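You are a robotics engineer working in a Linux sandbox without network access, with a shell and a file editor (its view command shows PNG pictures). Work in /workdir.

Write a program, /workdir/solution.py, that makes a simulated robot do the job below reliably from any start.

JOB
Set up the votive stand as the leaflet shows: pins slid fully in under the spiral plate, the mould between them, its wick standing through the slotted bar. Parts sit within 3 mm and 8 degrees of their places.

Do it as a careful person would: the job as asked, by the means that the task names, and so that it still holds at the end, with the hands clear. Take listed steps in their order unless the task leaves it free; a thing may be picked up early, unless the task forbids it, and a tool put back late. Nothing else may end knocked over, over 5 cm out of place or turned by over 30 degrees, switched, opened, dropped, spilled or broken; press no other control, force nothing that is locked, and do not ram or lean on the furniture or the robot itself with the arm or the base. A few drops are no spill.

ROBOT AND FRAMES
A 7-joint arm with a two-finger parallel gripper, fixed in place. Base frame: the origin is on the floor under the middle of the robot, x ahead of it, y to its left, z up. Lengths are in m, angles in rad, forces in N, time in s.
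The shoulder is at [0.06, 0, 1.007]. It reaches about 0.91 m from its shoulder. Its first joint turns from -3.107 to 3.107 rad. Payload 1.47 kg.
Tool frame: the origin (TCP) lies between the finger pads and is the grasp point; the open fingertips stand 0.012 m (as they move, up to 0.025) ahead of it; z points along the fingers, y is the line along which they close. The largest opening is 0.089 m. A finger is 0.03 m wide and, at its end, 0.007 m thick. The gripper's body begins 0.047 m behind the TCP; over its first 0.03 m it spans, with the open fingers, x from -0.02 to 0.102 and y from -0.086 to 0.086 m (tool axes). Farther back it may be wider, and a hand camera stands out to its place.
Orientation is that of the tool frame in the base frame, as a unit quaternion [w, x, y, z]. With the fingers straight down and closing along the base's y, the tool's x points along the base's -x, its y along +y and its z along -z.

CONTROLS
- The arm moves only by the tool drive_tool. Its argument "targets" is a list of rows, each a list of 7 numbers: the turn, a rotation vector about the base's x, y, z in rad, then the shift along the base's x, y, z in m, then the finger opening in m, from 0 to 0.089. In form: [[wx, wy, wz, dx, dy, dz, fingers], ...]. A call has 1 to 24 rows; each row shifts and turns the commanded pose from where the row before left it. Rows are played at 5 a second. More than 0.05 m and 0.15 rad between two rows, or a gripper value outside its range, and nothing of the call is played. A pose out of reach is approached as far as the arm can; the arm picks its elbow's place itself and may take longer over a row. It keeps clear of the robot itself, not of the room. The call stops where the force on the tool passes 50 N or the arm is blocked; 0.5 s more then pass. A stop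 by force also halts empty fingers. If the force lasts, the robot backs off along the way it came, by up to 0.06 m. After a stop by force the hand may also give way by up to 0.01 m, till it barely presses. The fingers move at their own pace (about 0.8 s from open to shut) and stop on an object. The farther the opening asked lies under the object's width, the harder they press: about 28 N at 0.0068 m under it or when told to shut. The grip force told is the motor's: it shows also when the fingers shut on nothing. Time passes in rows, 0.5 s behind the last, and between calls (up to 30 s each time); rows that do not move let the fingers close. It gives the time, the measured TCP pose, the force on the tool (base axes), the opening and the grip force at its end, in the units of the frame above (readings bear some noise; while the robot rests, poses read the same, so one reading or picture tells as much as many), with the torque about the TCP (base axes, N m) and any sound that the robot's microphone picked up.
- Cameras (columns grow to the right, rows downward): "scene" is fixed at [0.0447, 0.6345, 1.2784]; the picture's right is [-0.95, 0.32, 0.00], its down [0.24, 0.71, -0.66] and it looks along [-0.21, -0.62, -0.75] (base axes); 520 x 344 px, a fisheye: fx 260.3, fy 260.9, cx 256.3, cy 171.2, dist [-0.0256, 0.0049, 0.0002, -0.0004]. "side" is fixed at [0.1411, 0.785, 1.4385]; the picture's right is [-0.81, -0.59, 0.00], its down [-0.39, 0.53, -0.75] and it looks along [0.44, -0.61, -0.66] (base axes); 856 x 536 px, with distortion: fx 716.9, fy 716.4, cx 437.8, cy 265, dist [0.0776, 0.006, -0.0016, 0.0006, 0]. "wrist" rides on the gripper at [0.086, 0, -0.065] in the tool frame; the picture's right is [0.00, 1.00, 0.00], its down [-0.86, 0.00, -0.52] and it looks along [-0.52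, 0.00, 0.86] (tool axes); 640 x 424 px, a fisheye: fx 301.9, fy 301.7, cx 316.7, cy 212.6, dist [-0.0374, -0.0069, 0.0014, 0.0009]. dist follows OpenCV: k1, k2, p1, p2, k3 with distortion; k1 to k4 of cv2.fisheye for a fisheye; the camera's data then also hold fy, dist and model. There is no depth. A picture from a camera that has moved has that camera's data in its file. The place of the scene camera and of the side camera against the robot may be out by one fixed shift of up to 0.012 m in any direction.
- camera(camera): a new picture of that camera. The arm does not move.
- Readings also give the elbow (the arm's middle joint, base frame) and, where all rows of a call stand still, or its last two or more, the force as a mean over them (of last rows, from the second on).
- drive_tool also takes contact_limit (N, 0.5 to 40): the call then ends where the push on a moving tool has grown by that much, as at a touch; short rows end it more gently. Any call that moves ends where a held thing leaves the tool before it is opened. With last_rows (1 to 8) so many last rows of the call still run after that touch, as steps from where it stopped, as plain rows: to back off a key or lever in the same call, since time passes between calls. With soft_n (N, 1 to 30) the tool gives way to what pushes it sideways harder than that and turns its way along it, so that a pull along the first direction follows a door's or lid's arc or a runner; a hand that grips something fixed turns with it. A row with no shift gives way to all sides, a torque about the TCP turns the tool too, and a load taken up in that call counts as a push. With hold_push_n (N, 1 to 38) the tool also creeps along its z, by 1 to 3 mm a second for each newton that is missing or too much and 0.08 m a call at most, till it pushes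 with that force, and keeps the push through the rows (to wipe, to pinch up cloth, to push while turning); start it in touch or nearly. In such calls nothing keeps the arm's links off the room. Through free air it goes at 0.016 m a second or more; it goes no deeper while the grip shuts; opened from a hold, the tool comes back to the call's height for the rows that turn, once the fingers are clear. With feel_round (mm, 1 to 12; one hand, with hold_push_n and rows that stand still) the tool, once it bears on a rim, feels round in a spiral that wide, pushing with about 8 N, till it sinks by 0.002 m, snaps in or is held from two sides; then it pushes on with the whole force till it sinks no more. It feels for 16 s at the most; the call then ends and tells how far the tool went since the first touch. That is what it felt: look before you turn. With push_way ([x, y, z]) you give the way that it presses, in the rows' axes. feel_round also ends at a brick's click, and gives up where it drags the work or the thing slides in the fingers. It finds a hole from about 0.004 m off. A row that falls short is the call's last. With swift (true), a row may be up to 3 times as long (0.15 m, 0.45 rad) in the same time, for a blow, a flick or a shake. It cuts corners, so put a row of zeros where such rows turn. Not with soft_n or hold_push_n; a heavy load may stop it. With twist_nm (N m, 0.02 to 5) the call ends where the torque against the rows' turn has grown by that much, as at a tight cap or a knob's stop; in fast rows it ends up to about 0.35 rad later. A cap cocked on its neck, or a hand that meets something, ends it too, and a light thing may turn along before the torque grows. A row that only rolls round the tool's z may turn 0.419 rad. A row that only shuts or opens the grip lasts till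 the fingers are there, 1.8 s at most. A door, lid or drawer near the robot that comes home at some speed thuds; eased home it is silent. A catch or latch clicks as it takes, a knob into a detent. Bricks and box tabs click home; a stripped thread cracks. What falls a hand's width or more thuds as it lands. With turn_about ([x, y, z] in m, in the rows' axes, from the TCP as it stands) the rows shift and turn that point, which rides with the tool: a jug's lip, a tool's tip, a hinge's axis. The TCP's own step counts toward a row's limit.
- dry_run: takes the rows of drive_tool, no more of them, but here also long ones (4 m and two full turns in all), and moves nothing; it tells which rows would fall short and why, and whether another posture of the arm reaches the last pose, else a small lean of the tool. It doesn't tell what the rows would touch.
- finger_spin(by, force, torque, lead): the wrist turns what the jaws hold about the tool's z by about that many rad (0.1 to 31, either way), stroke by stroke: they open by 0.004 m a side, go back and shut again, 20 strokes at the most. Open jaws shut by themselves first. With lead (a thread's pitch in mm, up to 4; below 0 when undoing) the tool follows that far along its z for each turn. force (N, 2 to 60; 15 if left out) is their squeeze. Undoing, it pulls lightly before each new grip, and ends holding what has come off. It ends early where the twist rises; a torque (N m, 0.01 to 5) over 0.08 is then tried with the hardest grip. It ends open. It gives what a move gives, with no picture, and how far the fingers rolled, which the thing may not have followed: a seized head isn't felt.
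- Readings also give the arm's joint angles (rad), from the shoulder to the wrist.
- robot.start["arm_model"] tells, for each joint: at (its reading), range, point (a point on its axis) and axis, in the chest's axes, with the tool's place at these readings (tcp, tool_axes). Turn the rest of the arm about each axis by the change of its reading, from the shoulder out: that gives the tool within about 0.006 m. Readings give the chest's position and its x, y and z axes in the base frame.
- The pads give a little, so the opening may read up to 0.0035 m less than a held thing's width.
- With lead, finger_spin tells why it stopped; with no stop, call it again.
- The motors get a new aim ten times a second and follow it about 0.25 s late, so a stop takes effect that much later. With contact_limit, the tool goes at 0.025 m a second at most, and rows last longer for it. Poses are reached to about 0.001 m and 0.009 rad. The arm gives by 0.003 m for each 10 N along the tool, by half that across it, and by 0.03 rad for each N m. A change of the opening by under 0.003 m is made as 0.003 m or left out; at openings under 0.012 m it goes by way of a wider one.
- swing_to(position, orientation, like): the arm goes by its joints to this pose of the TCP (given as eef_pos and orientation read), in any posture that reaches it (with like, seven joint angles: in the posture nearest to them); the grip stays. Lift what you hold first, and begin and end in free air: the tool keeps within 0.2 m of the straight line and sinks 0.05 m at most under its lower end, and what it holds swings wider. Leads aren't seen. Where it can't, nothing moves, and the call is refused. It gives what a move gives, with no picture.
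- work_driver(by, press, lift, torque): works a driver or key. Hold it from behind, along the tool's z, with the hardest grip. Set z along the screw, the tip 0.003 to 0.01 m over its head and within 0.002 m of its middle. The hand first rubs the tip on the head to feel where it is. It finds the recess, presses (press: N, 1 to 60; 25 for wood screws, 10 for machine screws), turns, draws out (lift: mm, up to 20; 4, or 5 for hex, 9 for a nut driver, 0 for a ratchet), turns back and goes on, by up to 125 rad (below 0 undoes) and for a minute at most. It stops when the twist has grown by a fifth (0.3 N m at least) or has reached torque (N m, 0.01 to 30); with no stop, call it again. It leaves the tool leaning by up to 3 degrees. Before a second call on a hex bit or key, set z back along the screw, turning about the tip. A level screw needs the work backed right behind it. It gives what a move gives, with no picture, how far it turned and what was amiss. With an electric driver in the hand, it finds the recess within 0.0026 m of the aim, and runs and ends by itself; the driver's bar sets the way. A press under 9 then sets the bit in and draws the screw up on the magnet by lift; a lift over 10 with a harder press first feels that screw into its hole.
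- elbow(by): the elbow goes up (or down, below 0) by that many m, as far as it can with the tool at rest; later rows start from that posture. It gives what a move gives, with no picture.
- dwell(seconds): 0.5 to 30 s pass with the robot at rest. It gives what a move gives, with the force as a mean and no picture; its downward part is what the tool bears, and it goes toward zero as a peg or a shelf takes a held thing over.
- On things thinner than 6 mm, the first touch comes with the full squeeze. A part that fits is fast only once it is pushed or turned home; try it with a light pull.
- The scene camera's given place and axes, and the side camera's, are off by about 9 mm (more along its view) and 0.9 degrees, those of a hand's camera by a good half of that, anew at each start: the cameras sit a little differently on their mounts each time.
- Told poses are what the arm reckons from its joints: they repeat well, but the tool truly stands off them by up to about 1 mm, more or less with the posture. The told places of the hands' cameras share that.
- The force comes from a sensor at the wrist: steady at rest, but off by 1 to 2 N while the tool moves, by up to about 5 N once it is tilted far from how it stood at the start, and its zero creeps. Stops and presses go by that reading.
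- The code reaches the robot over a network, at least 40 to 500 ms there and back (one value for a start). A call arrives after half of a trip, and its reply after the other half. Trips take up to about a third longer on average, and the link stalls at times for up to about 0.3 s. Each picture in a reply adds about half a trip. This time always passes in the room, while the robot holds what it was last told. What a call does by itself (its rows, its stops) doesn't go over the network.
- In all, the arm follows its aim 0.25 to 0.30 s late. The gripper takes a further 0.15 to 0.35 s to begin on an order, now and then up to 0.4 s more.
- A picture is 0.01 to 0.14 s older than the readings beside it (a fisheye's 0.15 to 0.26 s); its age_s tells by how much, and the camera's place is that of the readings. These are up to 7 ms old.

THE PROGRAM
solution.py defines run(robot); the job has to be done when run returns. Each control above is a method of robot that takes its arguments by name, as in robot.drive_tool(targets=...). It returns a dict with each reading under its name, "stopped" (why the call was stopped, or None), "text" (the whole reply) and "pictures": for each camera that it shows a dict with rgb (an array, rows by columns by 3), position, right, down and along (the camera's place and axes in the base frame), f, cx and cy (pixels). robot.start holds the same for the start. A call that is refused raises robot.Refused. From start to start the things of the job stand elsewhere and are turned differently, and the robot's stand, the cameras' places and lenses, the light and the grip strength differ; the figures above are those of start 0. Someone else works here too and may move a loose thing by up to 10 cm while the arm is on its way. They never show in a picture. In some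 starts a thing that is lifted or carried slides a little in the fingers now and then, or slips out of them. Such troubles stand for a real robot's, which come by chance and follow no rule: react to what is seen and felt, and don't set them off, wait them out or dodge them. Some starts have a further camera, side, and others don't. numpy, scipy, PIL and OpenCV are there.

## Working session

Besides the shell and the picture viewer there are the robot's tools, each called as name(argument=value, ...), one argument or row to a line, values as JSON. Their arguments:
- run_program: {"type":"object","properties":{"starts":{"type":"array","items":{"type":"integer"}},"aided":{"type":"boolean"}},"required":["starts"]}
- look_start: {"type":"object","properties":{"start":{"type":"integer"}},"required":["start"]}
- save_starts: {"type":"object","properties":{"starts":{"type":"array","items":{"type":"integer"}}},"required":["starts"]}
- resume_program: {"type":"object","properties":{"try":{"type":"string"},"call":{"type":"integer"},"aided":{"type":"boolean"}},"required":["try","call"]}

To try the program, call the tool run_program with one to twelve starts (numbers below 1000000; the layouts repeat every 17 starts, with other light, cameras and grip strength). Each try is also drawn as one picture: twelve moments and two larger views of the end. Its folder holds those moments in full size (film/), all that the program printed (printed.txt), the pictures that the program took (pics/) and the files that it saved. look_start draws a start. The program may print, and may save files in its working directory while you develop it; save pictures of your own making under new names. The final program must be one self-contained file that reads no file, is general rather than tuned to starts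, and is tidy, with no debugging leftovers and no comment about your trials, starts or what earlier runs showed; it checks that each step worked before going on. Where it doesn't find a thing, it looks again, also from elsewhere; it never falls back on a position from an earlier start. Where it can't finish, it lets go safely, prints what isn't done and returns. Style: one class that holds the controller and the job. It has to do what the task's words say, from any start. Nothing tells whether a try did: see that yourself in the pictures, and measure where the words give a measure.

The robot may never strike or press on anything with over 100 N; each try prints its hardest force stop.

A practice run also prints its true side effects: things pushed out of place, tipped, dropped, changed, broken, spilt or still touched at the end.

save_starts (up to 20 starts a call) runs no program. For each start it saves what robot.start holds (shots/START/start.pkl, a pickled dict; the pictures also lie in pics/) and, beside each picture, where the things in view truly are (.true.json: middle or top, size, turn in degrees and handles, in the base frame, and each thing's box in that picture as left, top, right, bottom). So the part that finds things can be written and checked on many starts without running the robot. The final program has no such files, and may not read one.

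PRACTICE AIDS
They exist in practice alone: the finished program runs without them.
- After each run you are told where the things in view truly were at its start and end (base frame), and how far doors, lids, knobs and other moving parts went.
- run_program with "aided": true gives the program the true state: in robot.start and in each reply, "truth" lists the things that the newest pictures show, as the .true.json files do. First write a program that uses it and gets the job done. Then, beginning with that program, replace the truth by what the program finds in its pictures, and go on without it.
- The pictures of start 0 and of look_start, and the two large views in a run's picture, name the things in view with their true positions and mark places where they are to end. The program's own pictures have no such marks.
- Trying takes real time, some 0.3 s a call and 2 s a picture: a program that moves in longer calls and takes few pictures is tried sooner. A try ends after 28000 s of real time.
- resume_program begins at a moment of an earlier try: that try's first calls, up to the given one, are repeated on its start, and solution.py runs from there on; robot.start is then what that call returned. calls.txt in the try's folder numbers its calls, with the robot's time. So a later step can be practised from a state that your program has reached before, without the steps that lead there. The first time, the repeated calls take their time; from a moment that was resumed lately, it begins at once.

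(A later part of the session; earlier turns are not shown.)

```bash
cd /workdir; sed -n 1,420p dev/part2.py
```

```text
# ---------------------------------------------------------------- ways to hold things

def item_of(name, pose, stray=False):
    """A part somewhere; a stray is one that does not simply stand where the overviews find it."""
    return SimpleNamespace(name=name, pose=pose, stray=stray)


def solid_of(item):
    return placed(item.pose, PARTS[item.name].solid)


def middle_of(item):
    return apply(item.pose, [0, 0, PARTS[item.name].middle])


def viewpoint(target, distance, heading, pitch):
    """The tool pose from which the camera looks at a point."""
    tool = frame(yaw=heading) @ pitched(pitch)
    return frame(*(target - apply(tool, CAMERA_SEAT + distance * CAMERA_AXIS))) @ tool


def proper_grasps(item):
    """The tool poses, in a part's own frame, with which it can be fitted; each with its turn and a cost."""
    part = PARTS[item.name]
    turns = range(0, 360, 15 if item.name in ("pin", "mould") else 180)
    pitches = {"plate": (0, 10, 20), "wick": (15, 25), "bar": (0,)}.get(item.name, (0, 10, 20, 30, 40))
    for turn, pitch in itertools.product(turns, pitches):
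        behind = part.depth * np.cos(np.radians(pitch)) - fingertip(part.width)
        aside = pitch / 3 - 7 if item.name == "pin" else 0      # brings a pin's foot into the camera's view
        yield (part.pinch @ frame(yaw=turn) @ pitched(pitch) @ frame(aside, 0, behind), turn,
               pitch / 5 + (20 if item.name == "plate" and turn else 0))


def rescue_grasps(item):
    """Tool poses in a lying part's frame that straddle its long axis, a pad's corner first; each with a cost."""
    part = PARTS[item.name]
    axis, origin = (item.pose[:3, 0], middle_of(item)) if item.name == "bar" else item.pose[:3, 2:].T
    for (along, bite), turn, pitch in itertools.product(part.holds, (0, 180), (-30, -15, 0, 15, 30)):
        inset = bite / np.abs([np.cos(np.radians(pitch)), np.sin(np.radians(pitch))]).sum()
        grasp = (inv(item.pose) @ frame(*(origin + along * axis), bearing(axis) + turn) @ pitched(pitch)
                 @ frame(np.sign(pitch) * (15 - inset), 0, inset - fingertip(part.width)))
        on_shaft = item.name == "pin" and along > 6
        if not (on_shaft and clearance(placed(grasp, finger_boxes(part.width)), [FOOT]) < 0.5):
            yield grasp, abs(pitch) / 10 + 3 * max(0, 3 - bite)


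def resting(name, grasp):
    """How a part held by a grasp is best set on a table, upright or else flat: a cost and the tool's pose."""
    part, options = PARTS[name], [(np.inf, None)]
    for pitch, roll in itertools.product(np.arange(-30, 61, 2.5), (0, 35, -35) if name == "bar" else (0,)):
        tool = offset([0, 0, 0, roll, 0, 0]) @ pitched(pitch)
        item = item_of(name, tool @ inv(grasp))
        tool = frame(*-middle_of(item)[:2], -heights(solid_of(item))[0]) @ tool
        lean = lean_of(item.pose)
        if heights(placed(tool, hand_boxes(part.gape)))[0] > 1.5:
            options.append(((lean / 3 if lean < part.steady else 40 + abs(lean - 92)) + abs(pitch) / 6, tool))
    return min(options, key=lambda option: option[0])


# ---------------------------------------------------------------- the robot at work

STEPS = {"first pin": "pin", "second pin": "pin", "third pin": "pin", "fourth pin": "pin",
         "plate": "plate", "mould": "mould", "wick": "wick", "bar": "bar"}
PLACES = {**{step: frame(yaw=yaw) @ frame(PIN_HOME, 0, SLOT_FLOOR) for step, yaw in zip(STEPS, (0, 90, 270, 180))},
          "plate": frame(z=BASE_TOP), "mould": frame(z=BASE_TOP + PLATE_THICKNESS),
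          "wick": frame(z=BASE_TOP + PLATE_THICKNESS + MOULD_FLOOR),
          "bar": frame(z=BASE_TOP + PLATE_THICKNESS + MOULD_HEIGHT)}
LAYERS = {name: layer for layer, name in enumerate(PARTS)}
BASE_SOLID = drum(64, 0, BASE_TOP) + drum(12, 0, 15)
FIXTURES = {"wick": [box((-27, -17, -WICK_REST), (27, 17, 9))],
            "bar": [box((side * 24, -14, -BAR_REST), (side * 38, 14, 0)) for side in (1, -1)]}
AROUND = ((0, 0), (1, 0), (-1, 0), (0, 1), (0, -1))
OVERVIEWS = (((-60, -70), (-60, 150)), ((-160, 240), (-160, -160)), ((40, -160), (40, 240)))


class VotiveStand:
    """The arm's controller and the job. A move that goes wrong raises RuntimeError and is made good later."""

    def __init__(self, robot):
        self.robot = robot
        self.opening = 22.0
        self.mount = np.eye(4)      # the camera's true pose in the frame that it is told to have
        self.base = None
        self.leaflet = []
        self.fixtures = {}          # boxes round the wick's holder and the bar's rest
        self.loose = []             # the parts that wait to be fitted
        self.lost = []              # parts that have to be searched for, each where it was last
        self.built = {}             # step -> the part on the stand
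        self.held = None            # the part in the fingers, with its pose in the tool frame
        self.calibrated = False
        self.checked = True         # the stand has been looked over since it was last worked on
        self.setbacks = 0           # since the last part was fitted
        self.random = np.random.default_rng(0)
        self.note(robot.start)

    # ------------------------------------------------------------ moving

    def note(self, reading):
        """Takes in a reading, and notices a part that has slipped from the fingers."""
        self.width = 1000 * reading["grip_width"]
        self.tool = frame(*(1000 * np.array(reading["eef_pos"])))
        self.tool[:3, :3] = Rotation.from_quat(np.roll(reading["orientation"], -1)).as_matrix()
        held = self.held
        if held and ("left the tool" in (reading.get("stopped") or "")
                     or self.width < max(held.width - 2, held.width / 2)):
            self.held = None
            self.lost.append(item_of(held.name, self.tool @ held.pose))
            raise RuntimeError(f"the {held.name} slipped from the fingers")

    def drive(self, goal, pace=40.0, via=(), **limits):
        """Moves in straight lines to a tool pose, by whole millimetres; tells whether a touch ended the move."""
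        goal = goal.copy()
        goal[:3, 3] = self.tool[:3, 3] + np.round(goal[:3, 3] - self.tool[:3, 3])
        rows, at = [], self.tool
        for start, end in itertools.pairwise([self.tool, *via, goal]):
            for pose in route(start, end, pace):
                turn = np.round(np.radians(turn_between(at, pose)), 4)
                shift = np.round(pose[:3, 3] - at[:3, 3], 1)
                rows.append([*turn.tolist(), *(shift / 1000).tolist(), self.opening / 1000])
                at = turned(frame(*shift) @ at, np.degrees(turn))
        for first in range(0, len(rows), 24):
            reading = self.robot.drive_tool(targets=rows[first:first + 24], **limits)
            self.note(reading)
            if reading["stopped"] and not limits:
                raise RuntimeError(f"the arm {reading['stopped']}")
            if reading["stopped"]:
                return True
        return False

    def shift(self, way, pace=20.0, **limits):
        return self.drive(frame(*way) @ self.tool, pace, **limits)

    def set_fingers(self, opening):
        self.opening = opening
        self.note(self.robot.drive_tool(targets=[[0.0] * 6 + [opening / 1000]] * 2))

    def settle(self, goal, keys, slack):
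        """Brings some points of the tool frame to where they are in the goal pose.

        The arm only stops on a grid, so slight leans make up for the fractions of a millimetre.
        slack tells how much less an error counts along the hand's heading, across it and in height.
        """
        wanted, axes = apply(goal, keys), frame(yaw=yaw_of(goal))[:3, :3]

        def misfit(tool):
            return np.sqrt(np.mean(np.sum(((apply(tool, keys) - wanted) @ axes / slack) ** 2, 1))
                           + 0.02 * np.sum(turn_between(tool, goal) ** 2))

        for attempt in range(12):
            options = []
            for extra in itertools.product((-1, 0, 1), repeat=3):
                turn = TURN_STEP * (np.round(turn_between(self.tool, goal) / TURN_STEP) + extra)
                tool = turned(self.tool, turn)
                options.append(frame(*np.round((wanted - apply(tool, keys)).mean(0))) @ tool)
            best = min(options, key=misfit)
            if misfit(self.tool) < max(0.25, misfit(best) + 0.05) + 0.03 * attempt:
                return
            self.drive(best, 10.0)
        if misfit(self.tool) > 2:
            raise RuntimeError("the arm does not get to its goal")

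    def obstacles(self, but=None):
        """Boxes round all that stands on the bench."""
        boxes = self.leaflet + sum(self.fixtures.values(), [])
        if self.base is not None:
            boxes = boxes + placed(self.base, BASE_SOLID)
        return boxes + [solid for item in [*self.loose, *self.built.values()] if item is not but
                        for solid in solid_of(item)]

    def bench(self):
        top = BENCH if self.base is None else self.base[2, 3]
        return box((-2000, -2000, top - 500), (2000, 2000, top))

    def room(self, tool, opening, obstacles):
        """The gap that the hand and its load leave to some obstacles."""
        load = solid_of(self.held) if self.held else []
        return clearance(placed(tool, hand_boxes(opening) + load), obstacles)

    def travel(self, goal):
        """Goes up, across and down. An empty hand stays high; a load is kept low and taken round tall things."""
        pace, gap = (14.0, 14.0 if self.held.name == "plate" else 8.0) if self.held else (40.0, 25.0)
        opening, obstacles = max(self.width, self.opening), self.obstacles() + [self.bench()]
        straight = [self.tool, *route(self.tool, goal, pace)]
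        ends = self.tool[2, 3], goal[2, 3]
        sideways = np.cross([0, 0, 1], (goal - self.tool)[:3, 3])
        options = []
        for bulge in (0, 0.2, -0.2, 0.4, -0.4) if self.held else (0,):
            path = [frame(*(bulge * np.sin(t) * sideways)) @ pose
                    for pose, t in zip(straight, np.linspace(0, np.pi, len(straight)))]
            levels = np.full(len(path), min(ends) if self.held else max(*ends, BENCH + 140))
            for k, pose in enumerate(path):
                while (free := self.room(at_height(pose, levels[k]), opening, obstacles)) < gap:
                    levels[k] += np.clip(gap - free, 1, 6)
            steps = np.r_[ends[0], np.maximum(levels[:-1], levels[1:]), ends[1]]
            steps = np.minimum(np.maximum.accumulate(steps), np.maximum.accumulate(steps[::-1])[::-1])
            stairs = [at_height(pose, level) for k, pose in enumerate(path)
                      for level in dict.fromkeys(steps[k:k + 2]) if bulge or abs(steps[k + 1] - steps[k]) > 0.5]
            if not bulge or all(map(in_reach, stairs)):
                options.append((steps.mean() + 12 * abs(bulge), stairs))
        self.drive(goal, 1.7 * pace if self.held else pace, min(options, key=lambda option: option[0])[1])

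    def unfold(self):
        """Goes to the first viewpoint with the elbow up and the wrist in the middle of its range."""
        goal = viewpoint([570, 230, BENCH], 350, 0, 36)
        turn = np.radians(azimuth(goal))
        try:
            self.note(self.robot.swing_to(
                position=(goal[:3, 3] / 1000).tolist(),
                orientation=np.roll(Rotation.from_matrix(goal[:3, :3]).as_quat(), 1).tolist(),
                like=[turn, -0.2, 0.0, 2.2, 0.0, 0.6, turn]))
        except self.robot.Refused:
            self.drive(goal)
        self.set_fingers(self.opening)

    # ------------------------------------------------------------ seeing

    def look(self):
        self.note(self.robot.dwell(seconds=0.5))
        picture = self.robot.camera(camera="wrist")["pictures"]["wrist"]
        return make_view(picture, self.tool, self.width, self.mount)

    def look_from(self, tool):
        self.travel(tool)
        return self.look()

    def look_round(self, spot, turns):
        """Close pictures of a place from several sides, as far as there is room for the hand."""
        views, vary = [], self.random.uniform(-20, 20) if self.setbacks > 1 else 0
        for turn in sorted(turns, reverse=twist(self.tool) > 0):
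            tools = [viewpoint(spot, distance, bearing(spot - SHOULDER) + turn + vary, pitch)
                     for distance, pitch in ((200, 0), (240, 0), (200, 20), (240, 20), (280, 31), (340, 45))]
            tools = [tool for tool in tools if in_reach(tool) and self.room(tool, self.opening, self.obstacles()) > 25]
            views += [self.look_from(tool) for tool in tools[:1]]
        if not views:
            raise RuntimeError("there is no room for a close look")
        return views

    def overview(self, shifts):
        """Pictures of the bench from high above some places round the base."""
        return [self.look_from(viewpoint(self.base[:3, 3] + [x, y, 0], 350, 0, 36)) for x, y in shifts]

    def find_base(self):
        for x, y in ((570, 230), (570, 0), (570, 430), (570, -200), (680, 200), (450, 200)):
            view = self.look_from(viewpoint([x, y, BENCH], 350, 0, 36))
            for guess in candidates("base", bench_map(view, BENCH + BASE_TOP, [])):
                pose, _ = locate([view], "base", frame(z=BENCH) @ guess, 10)
                fitted, support = refine([view], "base", pose, [3, 3, 8, 0, 0, 3])
                if support > 0.6:
                    self.base = fitted @ frame(yaw=-90 * np.round((yaw_of(fitted) + 90) / 90))
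                    return
        raise RuntimeError("the base is not in sight")

    def calibrate(self):
        """Finds how the camera sits on the hand, and the base's true pose, from all sides of the base."""
        views = self.overview(OVERVIEWS[0])
        self.leaflet = find_leaflet(views, self.base)
        vary = self.random.uniform(-30, 30) if self.setbacks else 0
        for turn, pitch in ((0, 31), (100, 31), (100, 0), (0, 0), (-100, 0), (-100, 31)):
            tool = viewpoint(self.base[:3, 3], 235, azimuth(self.base) + turn + vary, pitch)
            if in_reach(tool) and self.room(tool, self.opening, self.obstacles()) > 25:
                views.append(self.look_from(tool))
        seen = []
        for view in views:
            pose, _ = search([view], "base", [self.base], 18, 1.5)
            pose, support = refine([view], "base", pose, [5, 5, 8, 1, 1, 3])
            if support > 0.6:
                seen.append((view, find_edges(view, "base", pose, [], 1.5)[0]))
        if len(seen) < 5:
            raise RuntimeError("the base is too unclear to calibrate on")

        def errors(v):
            base, mount = self.base @ frame(*v[6:10]), offset(v[:6])
            return np.concatenate([edge_errors(view, edges, base, view.told @ mount) for view, edges in seen]) + v[10]

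        values = np.zeros(11)
        for scale in (20, 2, 0.5):
            values = solve(errors, values, [5, 5, 5, 1, 1, 1, 10, 10, 10, 3, 0.2], scale)
        if np.median(np.abs(errors(values))) > 0.6:
            raise RuntimeError("the pictures of the base disagree")
        self.mount, self.base = offset(values[:6]), self.base @ frame(*values[6:10])
        for view in views:
            view.pose = view.told @ self.mount
        self.leaflet = find_leaflet(views[:2], self.base)
        self.calibrated = True

    def find_loose(self, views, name, count):
        """The likeliest upright parts of one kind that the views show beside all that is known."""
        bench = self.base[2, 3]
        charts, levels, radius = {
            "pin": ([5], [0], 6), "plate": ([5], [0], 10), "mould": ([25], [0], 10),
            "wick": ([11, 42], [WICK_REST, 0], 28), "bar": ([12], [BAR_REST, 0], 12)}[name]
        found = []
        for view, chart in itertools.product(views, charts):
            for guess in candidates(name, bench_map(view, bench + chart, self.leaflet)):
                if apart(guess, self.base) > 400 or any(apart(guess, pose) < 15 for pose, _ in found):
                    continue
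                if name == "pin" and clearance(placed(frame(z=bench) @ guess, [FOOT]), self.obstacles()) < 0:
                    continue
                pose, support = max((locate(views, name, frame(z=bench + level) @ guess, radius, self.leaflet)
                                     for level in levels), key=lambda fit: fit[1])
                if support > 0.5 and all(apart(pose, other) > 12 for other, _ in found):
                    found.append((pose, support))
        return [item_of(name, pose) for pose, _ in sorted(found, key=lambda fit: -fit[1])[:count]]

    def unaccounted(self, name):
        """How many parts of one kind are neither on the stand nor known to lie somewhere."""
        return list(STEPS.values()).count(name) - sum(item.name == name for item in [*self.loose, *self.built.values()])

    def survey(self):
        """Finds the parts that are still to be fitted, looking from more places while one is missing."""
        views = []
        for shifts in OVERVIEWS:
            views += self.overview(shifts)
            self.loose = [item for item in self.loose if item.stray]
            for name in filter(self.unaccounted, reversed(PARTS)):
                items = self.find_loose(views, name, self.unaccounted(name))
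                self.loose += items
                if items and name in FIXTURES and items[0].pose[2, 3] > self.base[2, 3] + 1:
                    self.fixtures.setdefault(name, placed(items[0].pose, FIXTURES[name]))
            if not any(map(self.unaccounted, PARTS)):
                return
        for name in filter(self.unaccounted, PARTS):
            low, high = self.base[:3, 3] + [[-290, -380, 0], [260, 360, 2 * PARTS[name].middle + 25]]
            self.seek(item_of(name, hunt(views, name, low, high, self.obstacles())[0]))

    def seek(self, item):
        """Searches round the place where a part was last, and takes note of it in whatever way it lies."""
        name, spot = item.name, middle_of(item)
        reach, level, top = (70, 15, 60) if name == "pin" else (115, 35, 112)
        self.set_fingers(max(self.width, PARTS[name].gape))
        for _ in range(3):
            spot[2] = self.base[2, 3]
            views = self.look_round(spot + [0, 0, level], (-140, -70, 0, 70, 140))
            pose, trust = hunt(views, name, spot - [reach, reach, 0], spot + [reach, reach, top], self.obstacles())
            item = item_of(name, pose, stray=True)
            if trust < 0.3 or norm((middle_of(item) - spot)[:2]) < reach - 40:
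                break
            spot = middle_of(item)
        if trust > 0.55:
            self.loose.append(item)

    def sight(self, item, views):
        """Takes a closer look at a part that is about to be picked up."""
        screens = self.obstacles(but=item)
        if item.stray:
            pose, support = refine(views, look_of("stray", item.name), item.pose, [0.7, 0.7, 0.7, 1, 1, 1],
                                   screens, reaches=(3, 1.5))
        else:
            screens = screens if item.name == "pin" else self.leaflet
            pose, _ = search(views, item.name, [item.pose], 6, 1, screens)
            pose, support = refine(views, item.name, pose, [2, 2, 0, 0, 0, 8 * (item.name != "mould")], screens)
        if support < (0.15 if item.stray else 0.5):
            raise RuntimeError(f"the {item.name} is no longer where it was")
        item.pose = pose

    def track(self, view):
        """Measures how the held part lies in the fingers, where it may have slid or swung."""
        name, part = self.held.name, PARTS[self.held.name]
        axes = frame(*(self.tool @ self.held.pose @ part.pinch)[:3, 3], yaw_of(self.tool))
        local, best = inv(axes) @ self.tool @ self.held.pose, (0.0, None)
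        for sink, swing in itertools.product((0, 4, 8), (0, 5, -5, 10, -10, 15, -15)):
            start = axes @ offset([0, 0, -sink, 0, swing, 0])
            pose, support = refine([view], look_of("held", name), start @ local, part.slides, (), start, (6, 3, 1.5))
            best = max(best, (support - 0.02 * sink - 0.01 * abs(swing), pose), key=lambda fit: fit[0])
            if best[0] > 0.7:
                break
        if best[0] > 0.35:
            self.held.pose = inv(self.tool) @ best[1]
        elif name not in ("pin", "wick"):       # the feet of these two are not always to be seen
            raise RuntimeError(f"the {name} is not in the fingers as it was taken")

    def misplacement(self, step, item):
        """How far a part is from the place of a step, as a share of what is tolerated."""
        part, local = PARTS[item.name], inv(self.base @ PLACES[step]) @ item.pose
        distance = norm(apply(local, [0, 0, part.middle]) - [0, 0, part.middle])
        angle = np.hypot(lean_of(local), wrap(yaw_of(local), part.period) if part.period else 0)
        return max(distance / (1.5 if item.name == "pin" and "plate" not in self.built else 2.5), angle / 6.5)

    def inspect(self):
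        """Looks the stand over. What is out of place, and all that rests on it, has to be fitted again."""
        views = self.look_round(self.base[:3, 3] + [0, 0, 25], (-115, 0, 115))
        faults = {}
        for step, item in self.built.items():
            spread = [1.5, 1.5, 0.3, 0, 0, 0] if item.name == "pin" else [2, 2, 0.7, 2, 2, 3 * (item.name != "mould")]
            screens = [solid for other in self.built.values() if other is not item for solid in solid_of(other)]
            pose, support = refine(views, look_of("seated", item.name), item.pose, spread, screens, reaches=(5, 3, 1.5))
            if support < 0.3 or self.misplacement(step, item_of(item.name, pose)) > 1:
                faults[step] = item
            else:
                item.pose = pose
        self.lost += [self.built.pop(step) for step in faults]
        self.checked = True

    # ------------------------------------------------------------ taking

    def effort(self, tool, opening, obstacles):
        """The cost of working at a tool pose; infinite where the arm or the hand cannot be."""
        if not (tool[2, 2] < -0.6 and in_reach(tool) and in_reach(frame(z=70) @ tool)):
            return np.inf
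        gap = min(self.room(tool, opening, obstacles), 2 * self.room(tool, opening, [self.bench()]))
        if gap < 1:
            return np.inf
        return 40 / min(gap + 1, 15) + (twist(tool) / 130) ** 4 + 3 * self.setbacks * self.random.random()

    def plan_fitting(self, item, step):
        """How to hold a part, and which of the equal turns of its place to bring it to; None if there is no way."""
        part, obstacles, best = PARTS[item.name], self.obstacles(but=item), (np.inf, None)
        for grasp, turn, cost in proper_grasps(item) if lean_of(item.pose) < 40 else ():
            cost += self.effort(item.pose @ grasp, part.gape, obstacles)
            for spin in range(0, 360, part.period or 15) if cost < best[0] else ():
                askew = abs(wrap(turn + spin, 180)) if item.name == "pin" else 0
                tool = self.base @ PLACES[step] @ frame(yaw=spin) @ grasp
                total = cost + askew / 3 + abs(twist(tool) - twist(item.pose @ grasp)) / 30
                if askew <= 45 and total < best[0]:
                    total += self.effort(tool, part.gape, obstacles)
                    best = min(best, (total, (grasp, spin)), key=lambda option: option[0])
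        return best[1]
```

```bash
cd /workdir; sed -n '421,$p' dev/part2.py; cat dev/debug.py; cat dev/build.sh; cat dev/off.py
```

```text
    def plan_rescue(self, item):
        """How to hold a part so that it can be stood, or at least laid, on the free bench."""
        obstacles, best = self.obstacles(but=item), (np.inf, None)
        grasps = [(grasp, cost) for grasp, _, cost in proper_grasps(item)]
        for grasp, cost in grasps + (list(rescue_grasps(item)) if lean_of(item.pose) > 20 else []):
            cost += self.effort(item.pose @ grasp, PARTS[item.name].gape, obstacles)
            if cost < best[0]:
                best = min(best, (cost + resting(item.name, grasp)[0], grasp), key=lambda option: option[0])
        if best[1] is None:
            raise RuntimeError(f"there is no room to take the {item.name}")
        return best[1]

    def take(self, item, grasp):
        """Picks a part up, looking at it again on the way down. Until it is held it counts as lost."""
        part, tool = PARTS[item.name], item.pose @ grasp
        above = min(45, heights(solid_of(item))[1] - heights(placed(tool, finger_boxes(part.gape)))[0] + 4)
        up = way_out(tool)
        self.set_fingers(part.gape)
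        self.lost.append(item)
        views = self.look_round(middle_of(item), (-45, 45)) if item.name == "wick" else []
        self.sight(item, views + [self.look_from(frame(*((above + 28) * up)) @ tool)])
        self.drive(frame(*((above + 4) * up)) @ item.pose @ grasp, 15.0)
        self.sight(item, views + [self.look()])
        self.settle(frame(*(above * up)) @ item.pose @ grasp, [[0, 0, fingertip(part.width)]], (2, 1.5, 5))
        goal = (item.pose @ grasp)[2, 3]
        if self.shift((goal - self.tool[2, 3]) / up[2] * up, 3.0, contact_limit=4):
            if self.tool[2, 3] > goal + 2.5:
                raise RuntimeError(f"the fingers met something at the {item.name}")
            self.shift(up)
        self.set_fingers(part.shut)
        if not part.shut + 0.6 < self.width < part.gape - 2:
            raise RuntimeError(f"the fingers missed the {item.name}")
        self.lost.pop()
        self.loose = [other for other in self.loose if other is not item]
        self.held = SimpleNamespace(name=item.name, pose=inv(self.tool) @ item.pose, width=self.width)
        self.checked = False
        self.shift([0, 0, 18 if item.name == "wick" else 9], 5.0)

    # ------------------------------------------------------------ putting

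    def hover(self, pose):
        """Holds the part at a pose, as exactly as the arm can."""
        keys = apply(self.held.pose, PARTS[self.held.name].keys)
        self.settle(pose @ inv(self.held.pose), keys, (3.0 if self.held.name == "pin" else 1.0, 1.0, 5.0))

    def over(self, seat):
        """How high the held part is over a pose."""
        return (self.tool @ self.held.pose - seat)[2, 3]

    def let_go(self):
        """Opens the fingers and draws them clear; returns the part as it was left."""
        item = item_of(self.held.name, self.tool @ self.held.pose)
        self.held = None
        self.set_fingers(PARTS[item.name].gape)
        self.shift(35 * way_out(self.tool), 8.0)
        return item

    def approach(self, seat, height):
        """Carries the part to a height over its seat; returns the seat as seen from there.

        Seeing the stand and the part in one picture takes out the arm's error in that posture.
        """
        self.travel(frame(z=height) @ seat @ inv(self.held.pose))
        view = self.look()
        self.track(view)
        anchor = self.built.get("plate", item_of("base", self.base))
        screens = placed(self.tool, solid_of(self.held))
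        screens += [solid for item in self.built.values() if item is not anchor for solid in solid_of(item)]
        seen, support = refine([view], anchor.name, anchor.pose, [1, 1, 0, 0, 0, 0.3], screens, reaches=(3, 1.5))
        return seen @ inv(anchor.pose) @ seat if support > 0.4 else seat

    def feel_in(self, seat, height, shifts, force, within):
        """Lowers the part from a height onto its seat, trying it a little aside while it stops too high."""
        for x, y in shifts:
            self.hover(seat @ frame(x, y, height))
            if self.shift([0, 0, -4 - self.over(seat)], 1.0, contact_limit=force) and self.over(seat) < within:
                return True
            self.shift([0, 0, max(2, height - self.over(seat))], 5.0)
            self.track(self.look())
        return False

    def put_pin(self, seat, spin):
        """Sets a pin into its slot a little way out, then slides it in to the slot's end."""
        seat = self.approach(seat @ frame(4, yaw=spin), 13)
        outward = (seat @ frame(yaw=-spin))[:3, 0]
        shifts = [apply(frame(yaw=-spin), [0, aside, 0])[:2] for aside in (0, 0.6, -0.6, 1.2, -1.2)]
        return self.feel_in(seat, 10, shifts, 2.5, 5.0) and self.shift(-9 * outward, 0.5, contact_limit=3)

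    def put_plate(self, seat, spin):
        seat = self.approach(seat @ frame(yaw=spin - 1), 39)
        return self.feel_in(seat, 29, AROUND, 3.0, 3.5)

    def put_mould(self, seat, spin):
        seat = self.approach(seat @ frame(yaw=spin), 30)
        return self.feel_in(seat, 24, AROUND, 3.0, 6.0)

    def put_wick(self, seat, spin):
        """Stands the wick in the recess of the mould's floor."""
        seat = self.approach(frame(*(self.built["mould"].pose - seat)[:2, 3]) @ seat @ frame(yaw=spin), 54)
        self.hover(frame(z=12) @ seat)
        self.track(self.look())
        return self.feel_in(seat, 7, AROUND[:3], 2.0, 1.4) or self.feel_in(seat, 8, AROUND[:1], 2.0, 7.0)

    def put_bar(self, seat, spin):
        """Threads the bar's slot over the top of the wick."""
        top = self.built["wick"].pose @ frame(z=WICK_HEIGHT - 5)
        seat = frame(*top[:2, 3], seat[2, 3], yaw_of(seat) + wrap(yaw_of(top) - yaw_of(seat), 180) + spin)
        seat = self.approach(seat, 44)
        return self.feel_in(seat, 39, [(0, 0), (0, 0.8), (0, -0.8), (1.5, 0), (-1.5, 0)], 1.5, 5.0)

    def set_down(self):
        """Puts the held part on a free spot of the bench, upright if the grasp allows."""
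        cost, rest = resting(self.held.name, inv(self.held.pose))
        obstacles, options = self.obstacles(), []
        for spot in lattice(range(-180, 31, 30), range(-210, 181, 30), [0]) + self.base[:3, 3] if cost < np.inf else ():
            for turn in (-90, -45, 45, 90):
                tool = frame(*spot, bearing(spot - SHOULDER) + turn) @ rest
                if in_reach(tool, 40) and in_reach(frame(z=70) @ tool):
                    gap = min(clearance(placed(tool, solid_of(self.held)), obstacles), 50)
                    if gap > 15 and self.room(tool, self.width, obstacles) > 15:
                        options.append((apart(tool, self.tool) / 8 + abs(turn - twist(self.tool)) / 20 - gap / 2, tool))
        if options:
            self.travel(frame(z=12) @ min(options, key=lambda option: option[0])[1])
        self.shift([0, 0, self.base[2, 3] - 10 - heights(placed(self.tool, solid_of(self.held)))[0]], 2.0,
                   contact_limit=3)
        self.lost.append(self.let_go())

    # ------------------------------------------------------------ the job

    def fit(self, step, item, grasp, spin):
        self.take(item, grasp)
        if abs(self.width - PARTS[item.name].width) > 2.5:
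            raise RuntimeError(f"the {item.name} is askew in the fingers")
        self.track(self.look())
        if not getattr(self, "put_" + item.name)(self.base @ PLACES[step], spin):
            raise RuntimeError(f"the {item.name} does not go into its place")
        self.let_go()
        self.built[step] = item_of(item.name, self.base @ PLACES[step])
        self.setbacks = 0

    def missing(self):
        return [step for step in STEPS if step not in self.built]

    def on_stand(self):
        """The loose parts that lie on the stand or against it, from the lowest layer up."""
        zone = placed(self.base, drum(64, 0, 200))
        return sorted((item for item in self.loose if item.stray and clearance(solid_of(item), zone) < 0),
                      key=lambda item: LAYERS[item.name])

    def build(self):
        """Works towards the first step that is not done."""
        step = self.missing()[0]
        name = STEPS[step]
        for later in [later for later in self.built if LAYERS[STEPS[later]] > LAYERS[name]]:
            self.loose.append(item_of(STEPS[later], self.built.pop(later).pose, stray=True))
        if not self.on_stand():
            self.survey()
        waiting = sorted((item for item in self.loose if item.name == name), key=lambda it: -apart(it.pose, self.base))
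        if not self.on_stand() + waiting:
            raise RuntimeError(f"no {name} is in sight")
        item = (self.on_stand() or waiting)[-1]
        plan = item.name == name and len(self.on_stand()) < 2 and self.plan_fitting(item, step)
        if plan:
            self.fit(step, item, *plan)
        else:
            self.take(item, self.plan_rescue(item))

    def advance(self):
        """Makes the move that the state of things calls for."""
        if not self.calibrated:
            self.find_base()
            self.calibrate()
        elif self.held:
            self.set_down()
        elif self.lost:
            item = self.lost.pop()
            self.loose = [other for other in self.loose if other is not item]
            self.seek(item)
            for step, item in itertools.product(self.missing(), self.on_stand()):
                if item.name == STEPS[step] and self.misplacement(step, item) < 1:
                    self.loose = [other for other in self.loose if other is not item]
                    self.built[step] = item
        elif self.built and not self.checked and not self.on_stand():
            self.inspect()
        else:
            self.build()

    def withdraw(self):
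        """Leaves nothing in the fingers and takes the hand away from the work."""
        if self.held:
            self.set_down()
        self.set_fingers(max(self.width, 40.0))
        self.travel(viewpoint([520, 230, BENCH], 350, 0, 36))

    def run(self):
        self.unfold()
        for _ in range(120):
            if self.setbacks > 10 or (self.checked and not self.missing()):
                break
            try:
                self.advance()
            except (RuntimeError, self.robot.Refused) as trouble:
                self.setbacks += 1
                print(f"Setback: {trouble}.")
        for _ in range(3):
            try:
                self.withdraw()
                break
            except (RuntimeError, self.robot.Refused) as trouble:
                print(f"Setback: {trouble}.")
        print(f"Not done: {', '.join(self.missing())}." if self.missing() else "The votive stand is set up.")


def run(robot):
    VotiveStand(robot).run()


# ================================================================ DEV ONLY
import pickle as _pk, time as _tm, traceback as _tb, functools as _ft, copy as _cp
_S = SimpleNamespace(n=0, job=None, depth=0, reading={'time': 0}, odds={}, budget=None, rng=None, events=[], left=99, truth=None, rows=45, calls=0)
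def _p(pose):
    if pose is None: return 'None'
    return f"({pose[0,3]:.1f},{pose[1,3]:.1f},{pose[2,3]:.1f} y{yaw_of(pose):.1f} l{lean_of(pose):.1f})"
def _t(tool): return f"({tool[0,3]:.1f},{tool[1,3]:.1f},{tool[2,3]:.1f} h{yaw_of(tool):.1f} p{np.degrees(np.arcsin(tool[2,0])):.1f} r{np.degrees(np.arcsin(tool[2,1])):.1f})"
def _log(*a): print(f"[{_S.reading['time']:6.1f}|{_S.calls}]", *a)
class _Proxy:
    def __init__(s, robot): s.r = robot; s.start = robot.start; s.Refused = robot.Refused
    def __getattr__(s, name):
        def call(**k):
            job, fake = _S.job, False
            if name == 'drive_tool' and job.held and _S.budget is not None:
                rows = k['targets']
                if _S.budget < len(rows):
                    rows = [list(r) for r in rows[:_S.budget + 2]]
                    wide = (PARTS[job.held.name].gape + 8) / 1000
                    for r in rows[_S.budget:]: r[6] = wide
                    k = dict(targets=(rows + [[0] * 6 + [wide]] * 2)[:24]); fake = True; _S.budget = None; _S.left -= 1
                else: _S.budget -= len(rows)
            o = getattr(s.r, name)(**k); _S.calls += 1
            if 'time' in o and 'eef_pos' in o: _S.reading = o
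            if 'left the tool' in (o.get('stopped') or '') and not fake: _S.events.append('REAL-SLIP ' + (job.held.name if job.held else '?'))
            if fake: o = dict(o, stopped='left the tool (injected)'); _S.events.append('inject ' + job.held.name); _log('INJECT', job.held.name)
            return o
        return call
def _dlook(self):
    self.note(self.robot.dwell(seconds=0.5))
    o = self.robot.camera(camera="wrist"); picture = o["pictures"]["wrist"]
    _S.n += 1; _S.truth = o.get('truth')
    _pk.dump(dict(picture=picture, tool=self.tool, width=self.width, truth=o.get('truth'), calls=_S.calls, state={k: v for k, v in vars(self).items() if k not in ('robot',)}), open(f'v{_S.n:03d}.pkl', 'wb'))
    _log('look', _S.n, _t(self.tool), 'w %.1f' % self.width, 'F', _S.reading['ft_force'])
    v = make_view(picture, self.tool, self.width, self.mount); v.n = _S.n
    return v
VotiveStand.look = _dlook
_refine, _hunt = refine, hunt
def refine(views, name, pose, *a, **k):
    r = _refine(views, name, pose, *a, **k)
    if _S.depth == 0: _log('   refine', name, [getattr(v, 'n', 0) for v in views], _p(pose), '->', _p(r[0]), 'support %.2f' % r[1])
    return r
_TN = {'pin': 'sliding pin', 'plate': 'spiral plate', 'mould': 'votive mould', 'wick': 'short wooden wick', 'bar': 'slotted bar'}
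def hunt(views, name, low, high, screens):
    _S.depth += 1; t = _tm.process_time()
    try: r = _hunt(views, name, low, high, screens)
    finally: _S.depth -= 1
    c = apply(r[0], [0, 0, PARTS[name].middle]); T = [x for x in _S.truth or [] if x['name'] == _TN[name]]
    T = min(T, key=lambda x: norm(1000 * np.array(x['centre']) - c), default=None)
    _log('HUNT', name, [v.n for v in views], np.round(low).tolist(), np.round(high).tolist(), '->', _p(r[0]), 'trust %.2f' % r[1], T and f"err {np.round(c - 1000 * np.array(T['centre']), 1)} tilt {T['tilt']}", 'cpu %.0f' % (_tm.process_time() - t))
    _S.events.append(f"hunt {name} l{lean_of(r[0]):.0f} z{r[0][2,3]-_S.job.base[2,3]:.0f} t{r[1]:.2f}")
    return r
def _wrap(name, show, quiet=False):
    f = getattr(VotiveStand, name)
    @_ft.wraps(f)
    def g(self, *a, **k):
        _S.depth += quiet; t = _tm.process_time()
        try: r = f(self, *a, **k)
        except RuntimeError as e:
            if name == 'advance': _log('!!', e); _S.events.append('!' + str(e)[:60])
            raise
        finally: _S.depth -= quiet
        m = show(self, r, *a, **k)
        if m is not None: _log(name, m, '(cpu %.1f)' % (_tm.process_time() - t) if _tm.process_time() - t > 1.5 else '')
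        return r
    setattr(VotiveStand, name, g)
_take = VotiveStand.take
def _dtake(self, item, grasp):
    _log('TAKE', item.name, _p(item.pose), 'stray' if item.stray else '', 'tool', _t(item.pose @ grasp))
    _S.budget = int(_S.rng.integers(0, _S.rows)) if _S.left > 0 and _S.rng.random() < _S.odds.get(item.name, 0) * (0.15 if item.stray else 1) else None
    return _take(self, item, grasp)
VotiveStand.take = _dtake
_wrap('advance', lambda s, r: None)
_wrap('drive', lambda s, r, goal, pace=40, via=(), **k: f"{k} -> {_t(s.tool)} miss {np.round(s.tool[:3,3]-goal[:3,3],1)} {(_S.reading['stopped'] or '')[:17]} F {_S.reading['ft_force']} w {s.width:.1f} {_S.reading.get('sound','')}" if k or norm(s.tool[:3,3]-goal[:3,3]) > 3 else None)
_wrap('settle', lambda s, r, goal, keys, *a: f"miss {np.round((apply(s.tool,keys)-apply(goal,keys)).mean(0),2)} turn {np.round(turn_between(goal,s.tool),2)}")
_wrap('set_fingers', lambda s, r, o: f"{o} -> {s.width:.1f} force {_S.reading['gripper_force']} F {_S.reading['ft_force']}")
_wrap('calibrate', lambda s, r: f"mount {np.round(s.mount[:3,3],2)} {np.round(turn_between(np.eye(4),s.mount),2)} base {_p(s.base)}")
_wrap('find_loose', lambda s, r, *a: None, True)
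_wrap('survey', lambda s, r, *a: ' '.join(i.name + _p(i.pose) for i in s.loose))
_wrap('plan_fitting', lambda s, r, item, step: f"{step} " + (f"place {_t(s.base@PLACES[step]@frame(yaw=r[1])@r[0])}" if r else 'NONE'))
_wrap('plan_rescue', lambda s, r, item: (lambda c: f"rest cost {c[0]:.1f} {_t(c[1])} lean {lean_of(c[1]@inv(r)):.1f}")(resting(item.name, r)))
_wrap('feel_in', lambda s, r, seat, *a: f"{r} over {s.over(seat):.2f}")
_wrap('inspect', lambda s, r: (s.lost and _S.events.append('faults ' + ','.join(i.name for i in s.lost))) or ' '.join(f"{k}:{s.misplacement(k, i):.2f}" for k, i in s.built.items()) + f" FAULTS {[i.name for i in s.lost]}" * bool(s.lost))
_wrap('set_down', lambda s, r: _S.events.append('down') or _p(s.lost[-1].pose) + f" joints {_S.reading['joint angles']}")
_wrap('fit', lambda s, r, step, *a: _S.events.append('+' + step.split()[0]) or step)
def run(robot):
    _S.rng = np.random.default_rng(int(abs(robot.start['pictures']['wrist']['f']) * 1000) + _SEED)
    _S.job = job = VotiveStand(_Proxy(robot))
    try: job.run()
    except Exception: print(_tb.format_exc()[-900:])
    print('.' * 1500)
    print('EVENTS', ' | '.join(_S.events)); print('missing', job.missing(), 'cpu %.0f' % _tm.process_time())
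_SEED = 0
#!/bin/sh
cd /workdir
if [ "$1" = final ]; then cat dev/part1.py dev/part2.py > solution.py; else cat dev/part1.py dev/part2.py dev/debug.py $1 > solution.py; fi
python3 -c "import solution" && echo built
"""offline helpers: load saved dev views"""
import sys,pickle,types,glob,numpy as np,cv2
_src=open('/workdir/dev/part1.py').read()+open('/workdir/dev/part2.py').read()
exec(_src,globals())
def R(run): return glob.glob(f'/workdir/runs/{run:03d}_*' if isinstance(run,int) else f'/workdir/runs/{run[0]:03d}_start{run[1]}')[0]
def D(run,n): return pickle.load(open(f'{R(run)}/v{n:03d}.pkl','rb'))
def V(run,n,mount=None):
    d=D(run,n); v=make_view(d['picture'],d['tool'],d['width'],d.get('state',d)['mount'] if mount is None else mount); v.d=d; v.rgb=d['picture']['rgb']; return v
def J(run,n):
    d=D(run,n); j=VotiveStand.__new__(VotiveStand)
    if 'state' in d: vars(j).update(d['state']); return j
    for k in ('tool','width','mount','base','leaflet','fixtures'): setattr(j,k,d[k])
    j.built={k:item_of(*v) for k,v in d['built'].items()}; j.loose=[item_of(*v) for v in d['loose']]; j.lost=[]; j.setbacks=0; j.random=np.random.default_rng(0)
    j.held=d['held'] and SimpleNamespace(name=d['held'][0],pose=d['held'][1]); j.opening=d['width']; return j
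def P(pose): return f"({pose[0,3]:.2f},{pose[1,3]:.2f},{pose[2,3]:.2f} yaw {yaw_of(pose):.1f} lean {lean_of(pose):.1f})"
def T(tool): return f"({tool[0,3]:.1f},{tool[1,3]:.1f},{tool[2,3]:.1f} h{yaw_of(tool):.1f} p{np.degrees(np.arcsin(tool[2,0])):.1f} r{np.degrees(np.arcsin(tool[2,1])):.1f})"
def draw(view,items,half=60,size=480,centre=None,screens=(),hue=None):
    c=project(view,items[0][1][:3,3][None])[0] if centre is None else np.array(centre,float)
    src=view.rgb if hue is None else np.dstack([np.clip(128+250*view.hues[hue],0,255).astype(np.uint8)]*3)
    k=size/(2*half); M=np.array([[k,0,size/2-k*c[0]],[0,k,size/2-k*c[1]]])
    im=cv2.warpAffine(np.ascontiguousarray(src[:,:,::-1]),M,(size,size),flags=cv2.INTER_CUBIC)
    for i,(name,pose) in enumerate(items):
        _,px,n=visible_outline(view,name,pose,screens)
        for p in px: cv2.circle(im,tuple(np.round(M@[*p,1]).astype(int).tolist()),1,[(0,255,0),(0,0,255),(255,0,255)][i%3],-1)
    return im
def sheet(ims,cols,out='/tmp/m.png'):
    ims=list(ims)
    while len(ims)%cols: ims.append(ims[0]*0)
    cv2.imwrite(out,np.vstack([np.hstack(ims[i:i+cols]) for i in range(0,len(ims),cols)]))
```

```bash
cd /workdir; sed -n 374,412p dev/part1.py; dev/build.sh
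```

```text
        pinch=frame(z=69), depth=9.0, slides=[1, 0.6, 0.3, 0.5, 1, 0.5],
        holds=[(along, bite) for along in (10, 22, 36, 50, 68) for bite in (3.5, 2)]),
    "bar": SimpleNamespace(
        solid=[BAR], stuff={"blue": lattice(np.linspace(-44, 44, 8), (-7, 7), (1, 6))},
        middle=3.5, period=180, steady=56, keys=circle(7, 0, 2), width=16.0, gape=28.0, shut=0.0,
        pinch=frame(z=4.75), depth=2.25, slides=[1, 0.6, 1, 1, 2, 1],
        holds=[(along, -2) for along in (0, -28, 28)]),
}


# ---------------------------------------------------------------- pictures

def make_view(picture, tool, opening, mount):
    """A picture of the hand camera, balanced on the grey bench and split into hues."""
    rgb = cv2.GaussianBlur(picture["rgb"].astype(np.float32), (0, 0), 0.6)
    sample = rgb[20:-60:4, 70:-70:4].reshape(-1, 3) + 1
    sample = sample[sample.sum(1) > np.percentile(sample.sum(1), 40)]
    tints = sample / sample.mean(1, keepdims=True)
    grey = np.ones(3)
    for spread in (0.25, 0.12, 0.06):
        misfit = np.abs(tints - grey).max(1)
        bench = misfit <= max(spread, np.percentile(misfit, 10))
        grey = np.median(tints[bench], 0)
    rgb /= grey * np.median(sample[bench].mean(1))
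    red, green, blue = cv2.split(rgb)
    told = np.eye(4)
    told[:3, :3] = Rotation.from_matrix(
        np.array([picture["right"], picture["down"], picture["along"]]).T).as_matrix()
    told[:3, 3] = 1000 * np.array(picture["position"])
    return SimpleNamespace(
        hues={"dark": -(red + green + blue) / 3, "orange": red - blue, "blue": blue - red,
              "pink": red + blue - 2 * green, "green": 2 * green - red - blue, "any": rgb / 8},
        told=told, pose=told @ mount, tool=tool, fingers=placed(tool, finger_boxes(opening)),
        focal=np.array([picture["f"], picture["fy"]]), centre=np.array([picture["cx"], picture["cy"]]),
        lens=np.array(picture["dist"]), size=np.array(rgb.shape[1::-1]))


def project(view, points, pose=None):
    """Pixels of base-frame points in the fisheye picture."""
built
```

run_program(
  starts=[0,2],
  aided=true,
)

```text
start 0: the program ran to its end; ended at 552 s after 278 calls; force stops 0; side effects: none; picture: runs/012_start0/film.png
truly, at the start (base frame, m): sliding pin middle [0.518, 0.394, 0.736], turned -93.0 degrees; sliding pin middle [0.538, 0.477, 0.736], turned -67.0 degrees; sliding pin middle [0.456, 0.396, 0.736], turned -72.0 degrees; sliding pin middle [0.653, 0.503, 0.736], turned -82.0 degrees; spiral plate middle [0.454, 0.151, 0.733], turned -120.0 degrees; votive mould middle [0.666, 0.411, 0.745], turned 107.0 degrees; short wooden wick middle [0.672, 0.175, 0.763], turned -90.0 degrees; slotted bar middle [0.672, 0.065, 0.735], turned -90.0 degrees
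truly, at the end (base frame, m): sliding pin middle [0.587, 0.269, 0.739], turned -89.0 degrees; sliding pin middle [0.466, 0.322, 0.736], turned -91.0 degrees; sliding pin middle [0.618, 0.3, 0.739], turned -91.0 degrees; sliding pin middle [0.653, 0.503, 0.736], turned -82.0 degrees; spiral plate middle [0.454, 0.151, 0.733], turned -120.0 degrees; votive mould middle [0.666, 0.411, 0.745], turned 107.0 degrees; short wooden wick middle [0.672, 0.175, 0.763], turned -90.0 degrees; slotted bar middle [0.672, 0.065, 0.735], turned -90.0 degrees; votive stand leaflet middle [0.817, 0.288, 0.848], turned -88.0 degrees
e is no room to take the pin.
[ 531.6|275] plan_fitting first pin NONE 
[ 531.6|275] !! there is no room to take the pin
Setback: there is no room to take the pin.
[ 544.9|276] set_fingers 40.0 -> 40.5 force 0.0 F [0.3, -0.2, -0.2] 
Not done: first pin, third pin, fourth pin, plate, mould, wick, bar.
................................................................................................................................................................................................................................................................................................................................................................................................................................................................................................................................................................................................................................................................................................................................................................................................................................................................................................................................................................................................................................................................................................................................................................................................................................................................................................................................................................................................................................................................................................................................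............................
EVENTS +first | +second | +third | faults pin | hunt pin l98 z9 t0.76 | hunt pin l92 z4 t0.74 | hunt pin l106 z10 t0.70 | down | hunt pin l0 z1 t0.93 | faults pin | hunt pin l83 z4 t0.86 | hunt pin l104 z8 t0.68 | !there is no room to take the pin | !there is no room to take the pin | !there is no room to take the pin | !there is no room to take the pin | !there is no room to take the pin | !there is no room to take the pin | !there is no room to take the pin | !there is no room to take the pin | !there is no room to take the pin | !there is no room to take the pin | !there is no room to take the pin
missing ['first pin', 'third pin', 'fourth pin', 'plate', 'mould', 'wick', 'bar'] cpu 77

start 2: the program ran to its end; ended at 275 s after 140 calls; force stops 0; side effects: none; picture: runs/012_start2/film.png
truly, at the start (base frame, m): sliding pin middle [0.627, 0.399, 0.736], turned -56.0 degrees; sliding pin middle [0.509, 0.401, 0.736], turned -107.0 degrees; sliding pin middle [0.475, 0.328, 0.736], turned -112.0 degrees; sliding pin middle [0.641, 0.434, 0.736], turned -82.0 degrees; spiral plate middle [0.445, 0.071, 0.733], turned 70.0 degrees; votive mould middle [0.705, 0.436, 0.745], turned 106.0 degrees; short wooden wick middle [0.672, 0.125, 0.763], turned -90.0 degrees; slotted bar middle [0.672, 0.008, 0.735], turned -88.0 degrees
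truly, at the end (base frame, m): sliding pin middle [0.618, 0.251, 0.739], turned 0.0 degrees; sliding pin middle [0.509, 0.401, 0.736], turned -107.0 degrees; sliding pin middle [0.587, 0.219, 0.739], turned -89.0 degrees; sliding pin middle [0.641, 0.434, 0.736], turned -82.0 degrees; spiral plate middle [0.445, 0.071, 0.733], turned 70.0 degrees; votive mould middle [0.705, 0.436, 0.745], turned 106.0 degrees; short wooden wick middle [0.672, 0.125, 0.763], turned -90.0 degrees; slotted bar middle [0.672, 0.008, 0.735], turned -88.0 degrees; votive stand leaflet middle [0.87, 0.228, 0.848], turned -91.0 degrees
oom to take the pin.
[ 257.8|138] plan_fitting first pin NONE 
[ 257.8|138] !! there is no room to take the pin
Setback: there is no room to take the pin.
[ 257.8|138] plan_fitting first pin NONE 
[ 257.8|138] !! there is no room to take the pin
Setback: there is no room to take the pin.
[ 269.6|139] set_fingers 40.0 -> 39.6 force 0.0 F [-0.4, -0.1, 0.2] 
Not done: first pin, third pin, fourth pin, plate, mould, wick, bar.
.....................................................................................................................................................................................................................................................................................................................................................................................................................................................................................................................................................................................................................................................................................................................................................................................................................................................................................................................................................................................................................................................................................................................................................................................................................................................................................................................................................................................................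.......................................................................................................................................................
EVENTS +first | +second | faults pin | hunt pin l106 z10 t0.66 | hunt pin l99 z7 t0.70 | !there is no room to take the pin | !there is no room to take the pin | !there is no room to take the pin | !there is no room to take the pin | !there is no room to take the pin | !there is no room to take the pin | !there is no room to take the pin | !there is no room to take the pin | !there is no room to take the pin | !there is no room to take the pin | !there is no room to take the pin
missing ['first pin', 'third pin', 'fourth pin', 'plate', 'mould', 'wick', 'bar'] cpu 28
```

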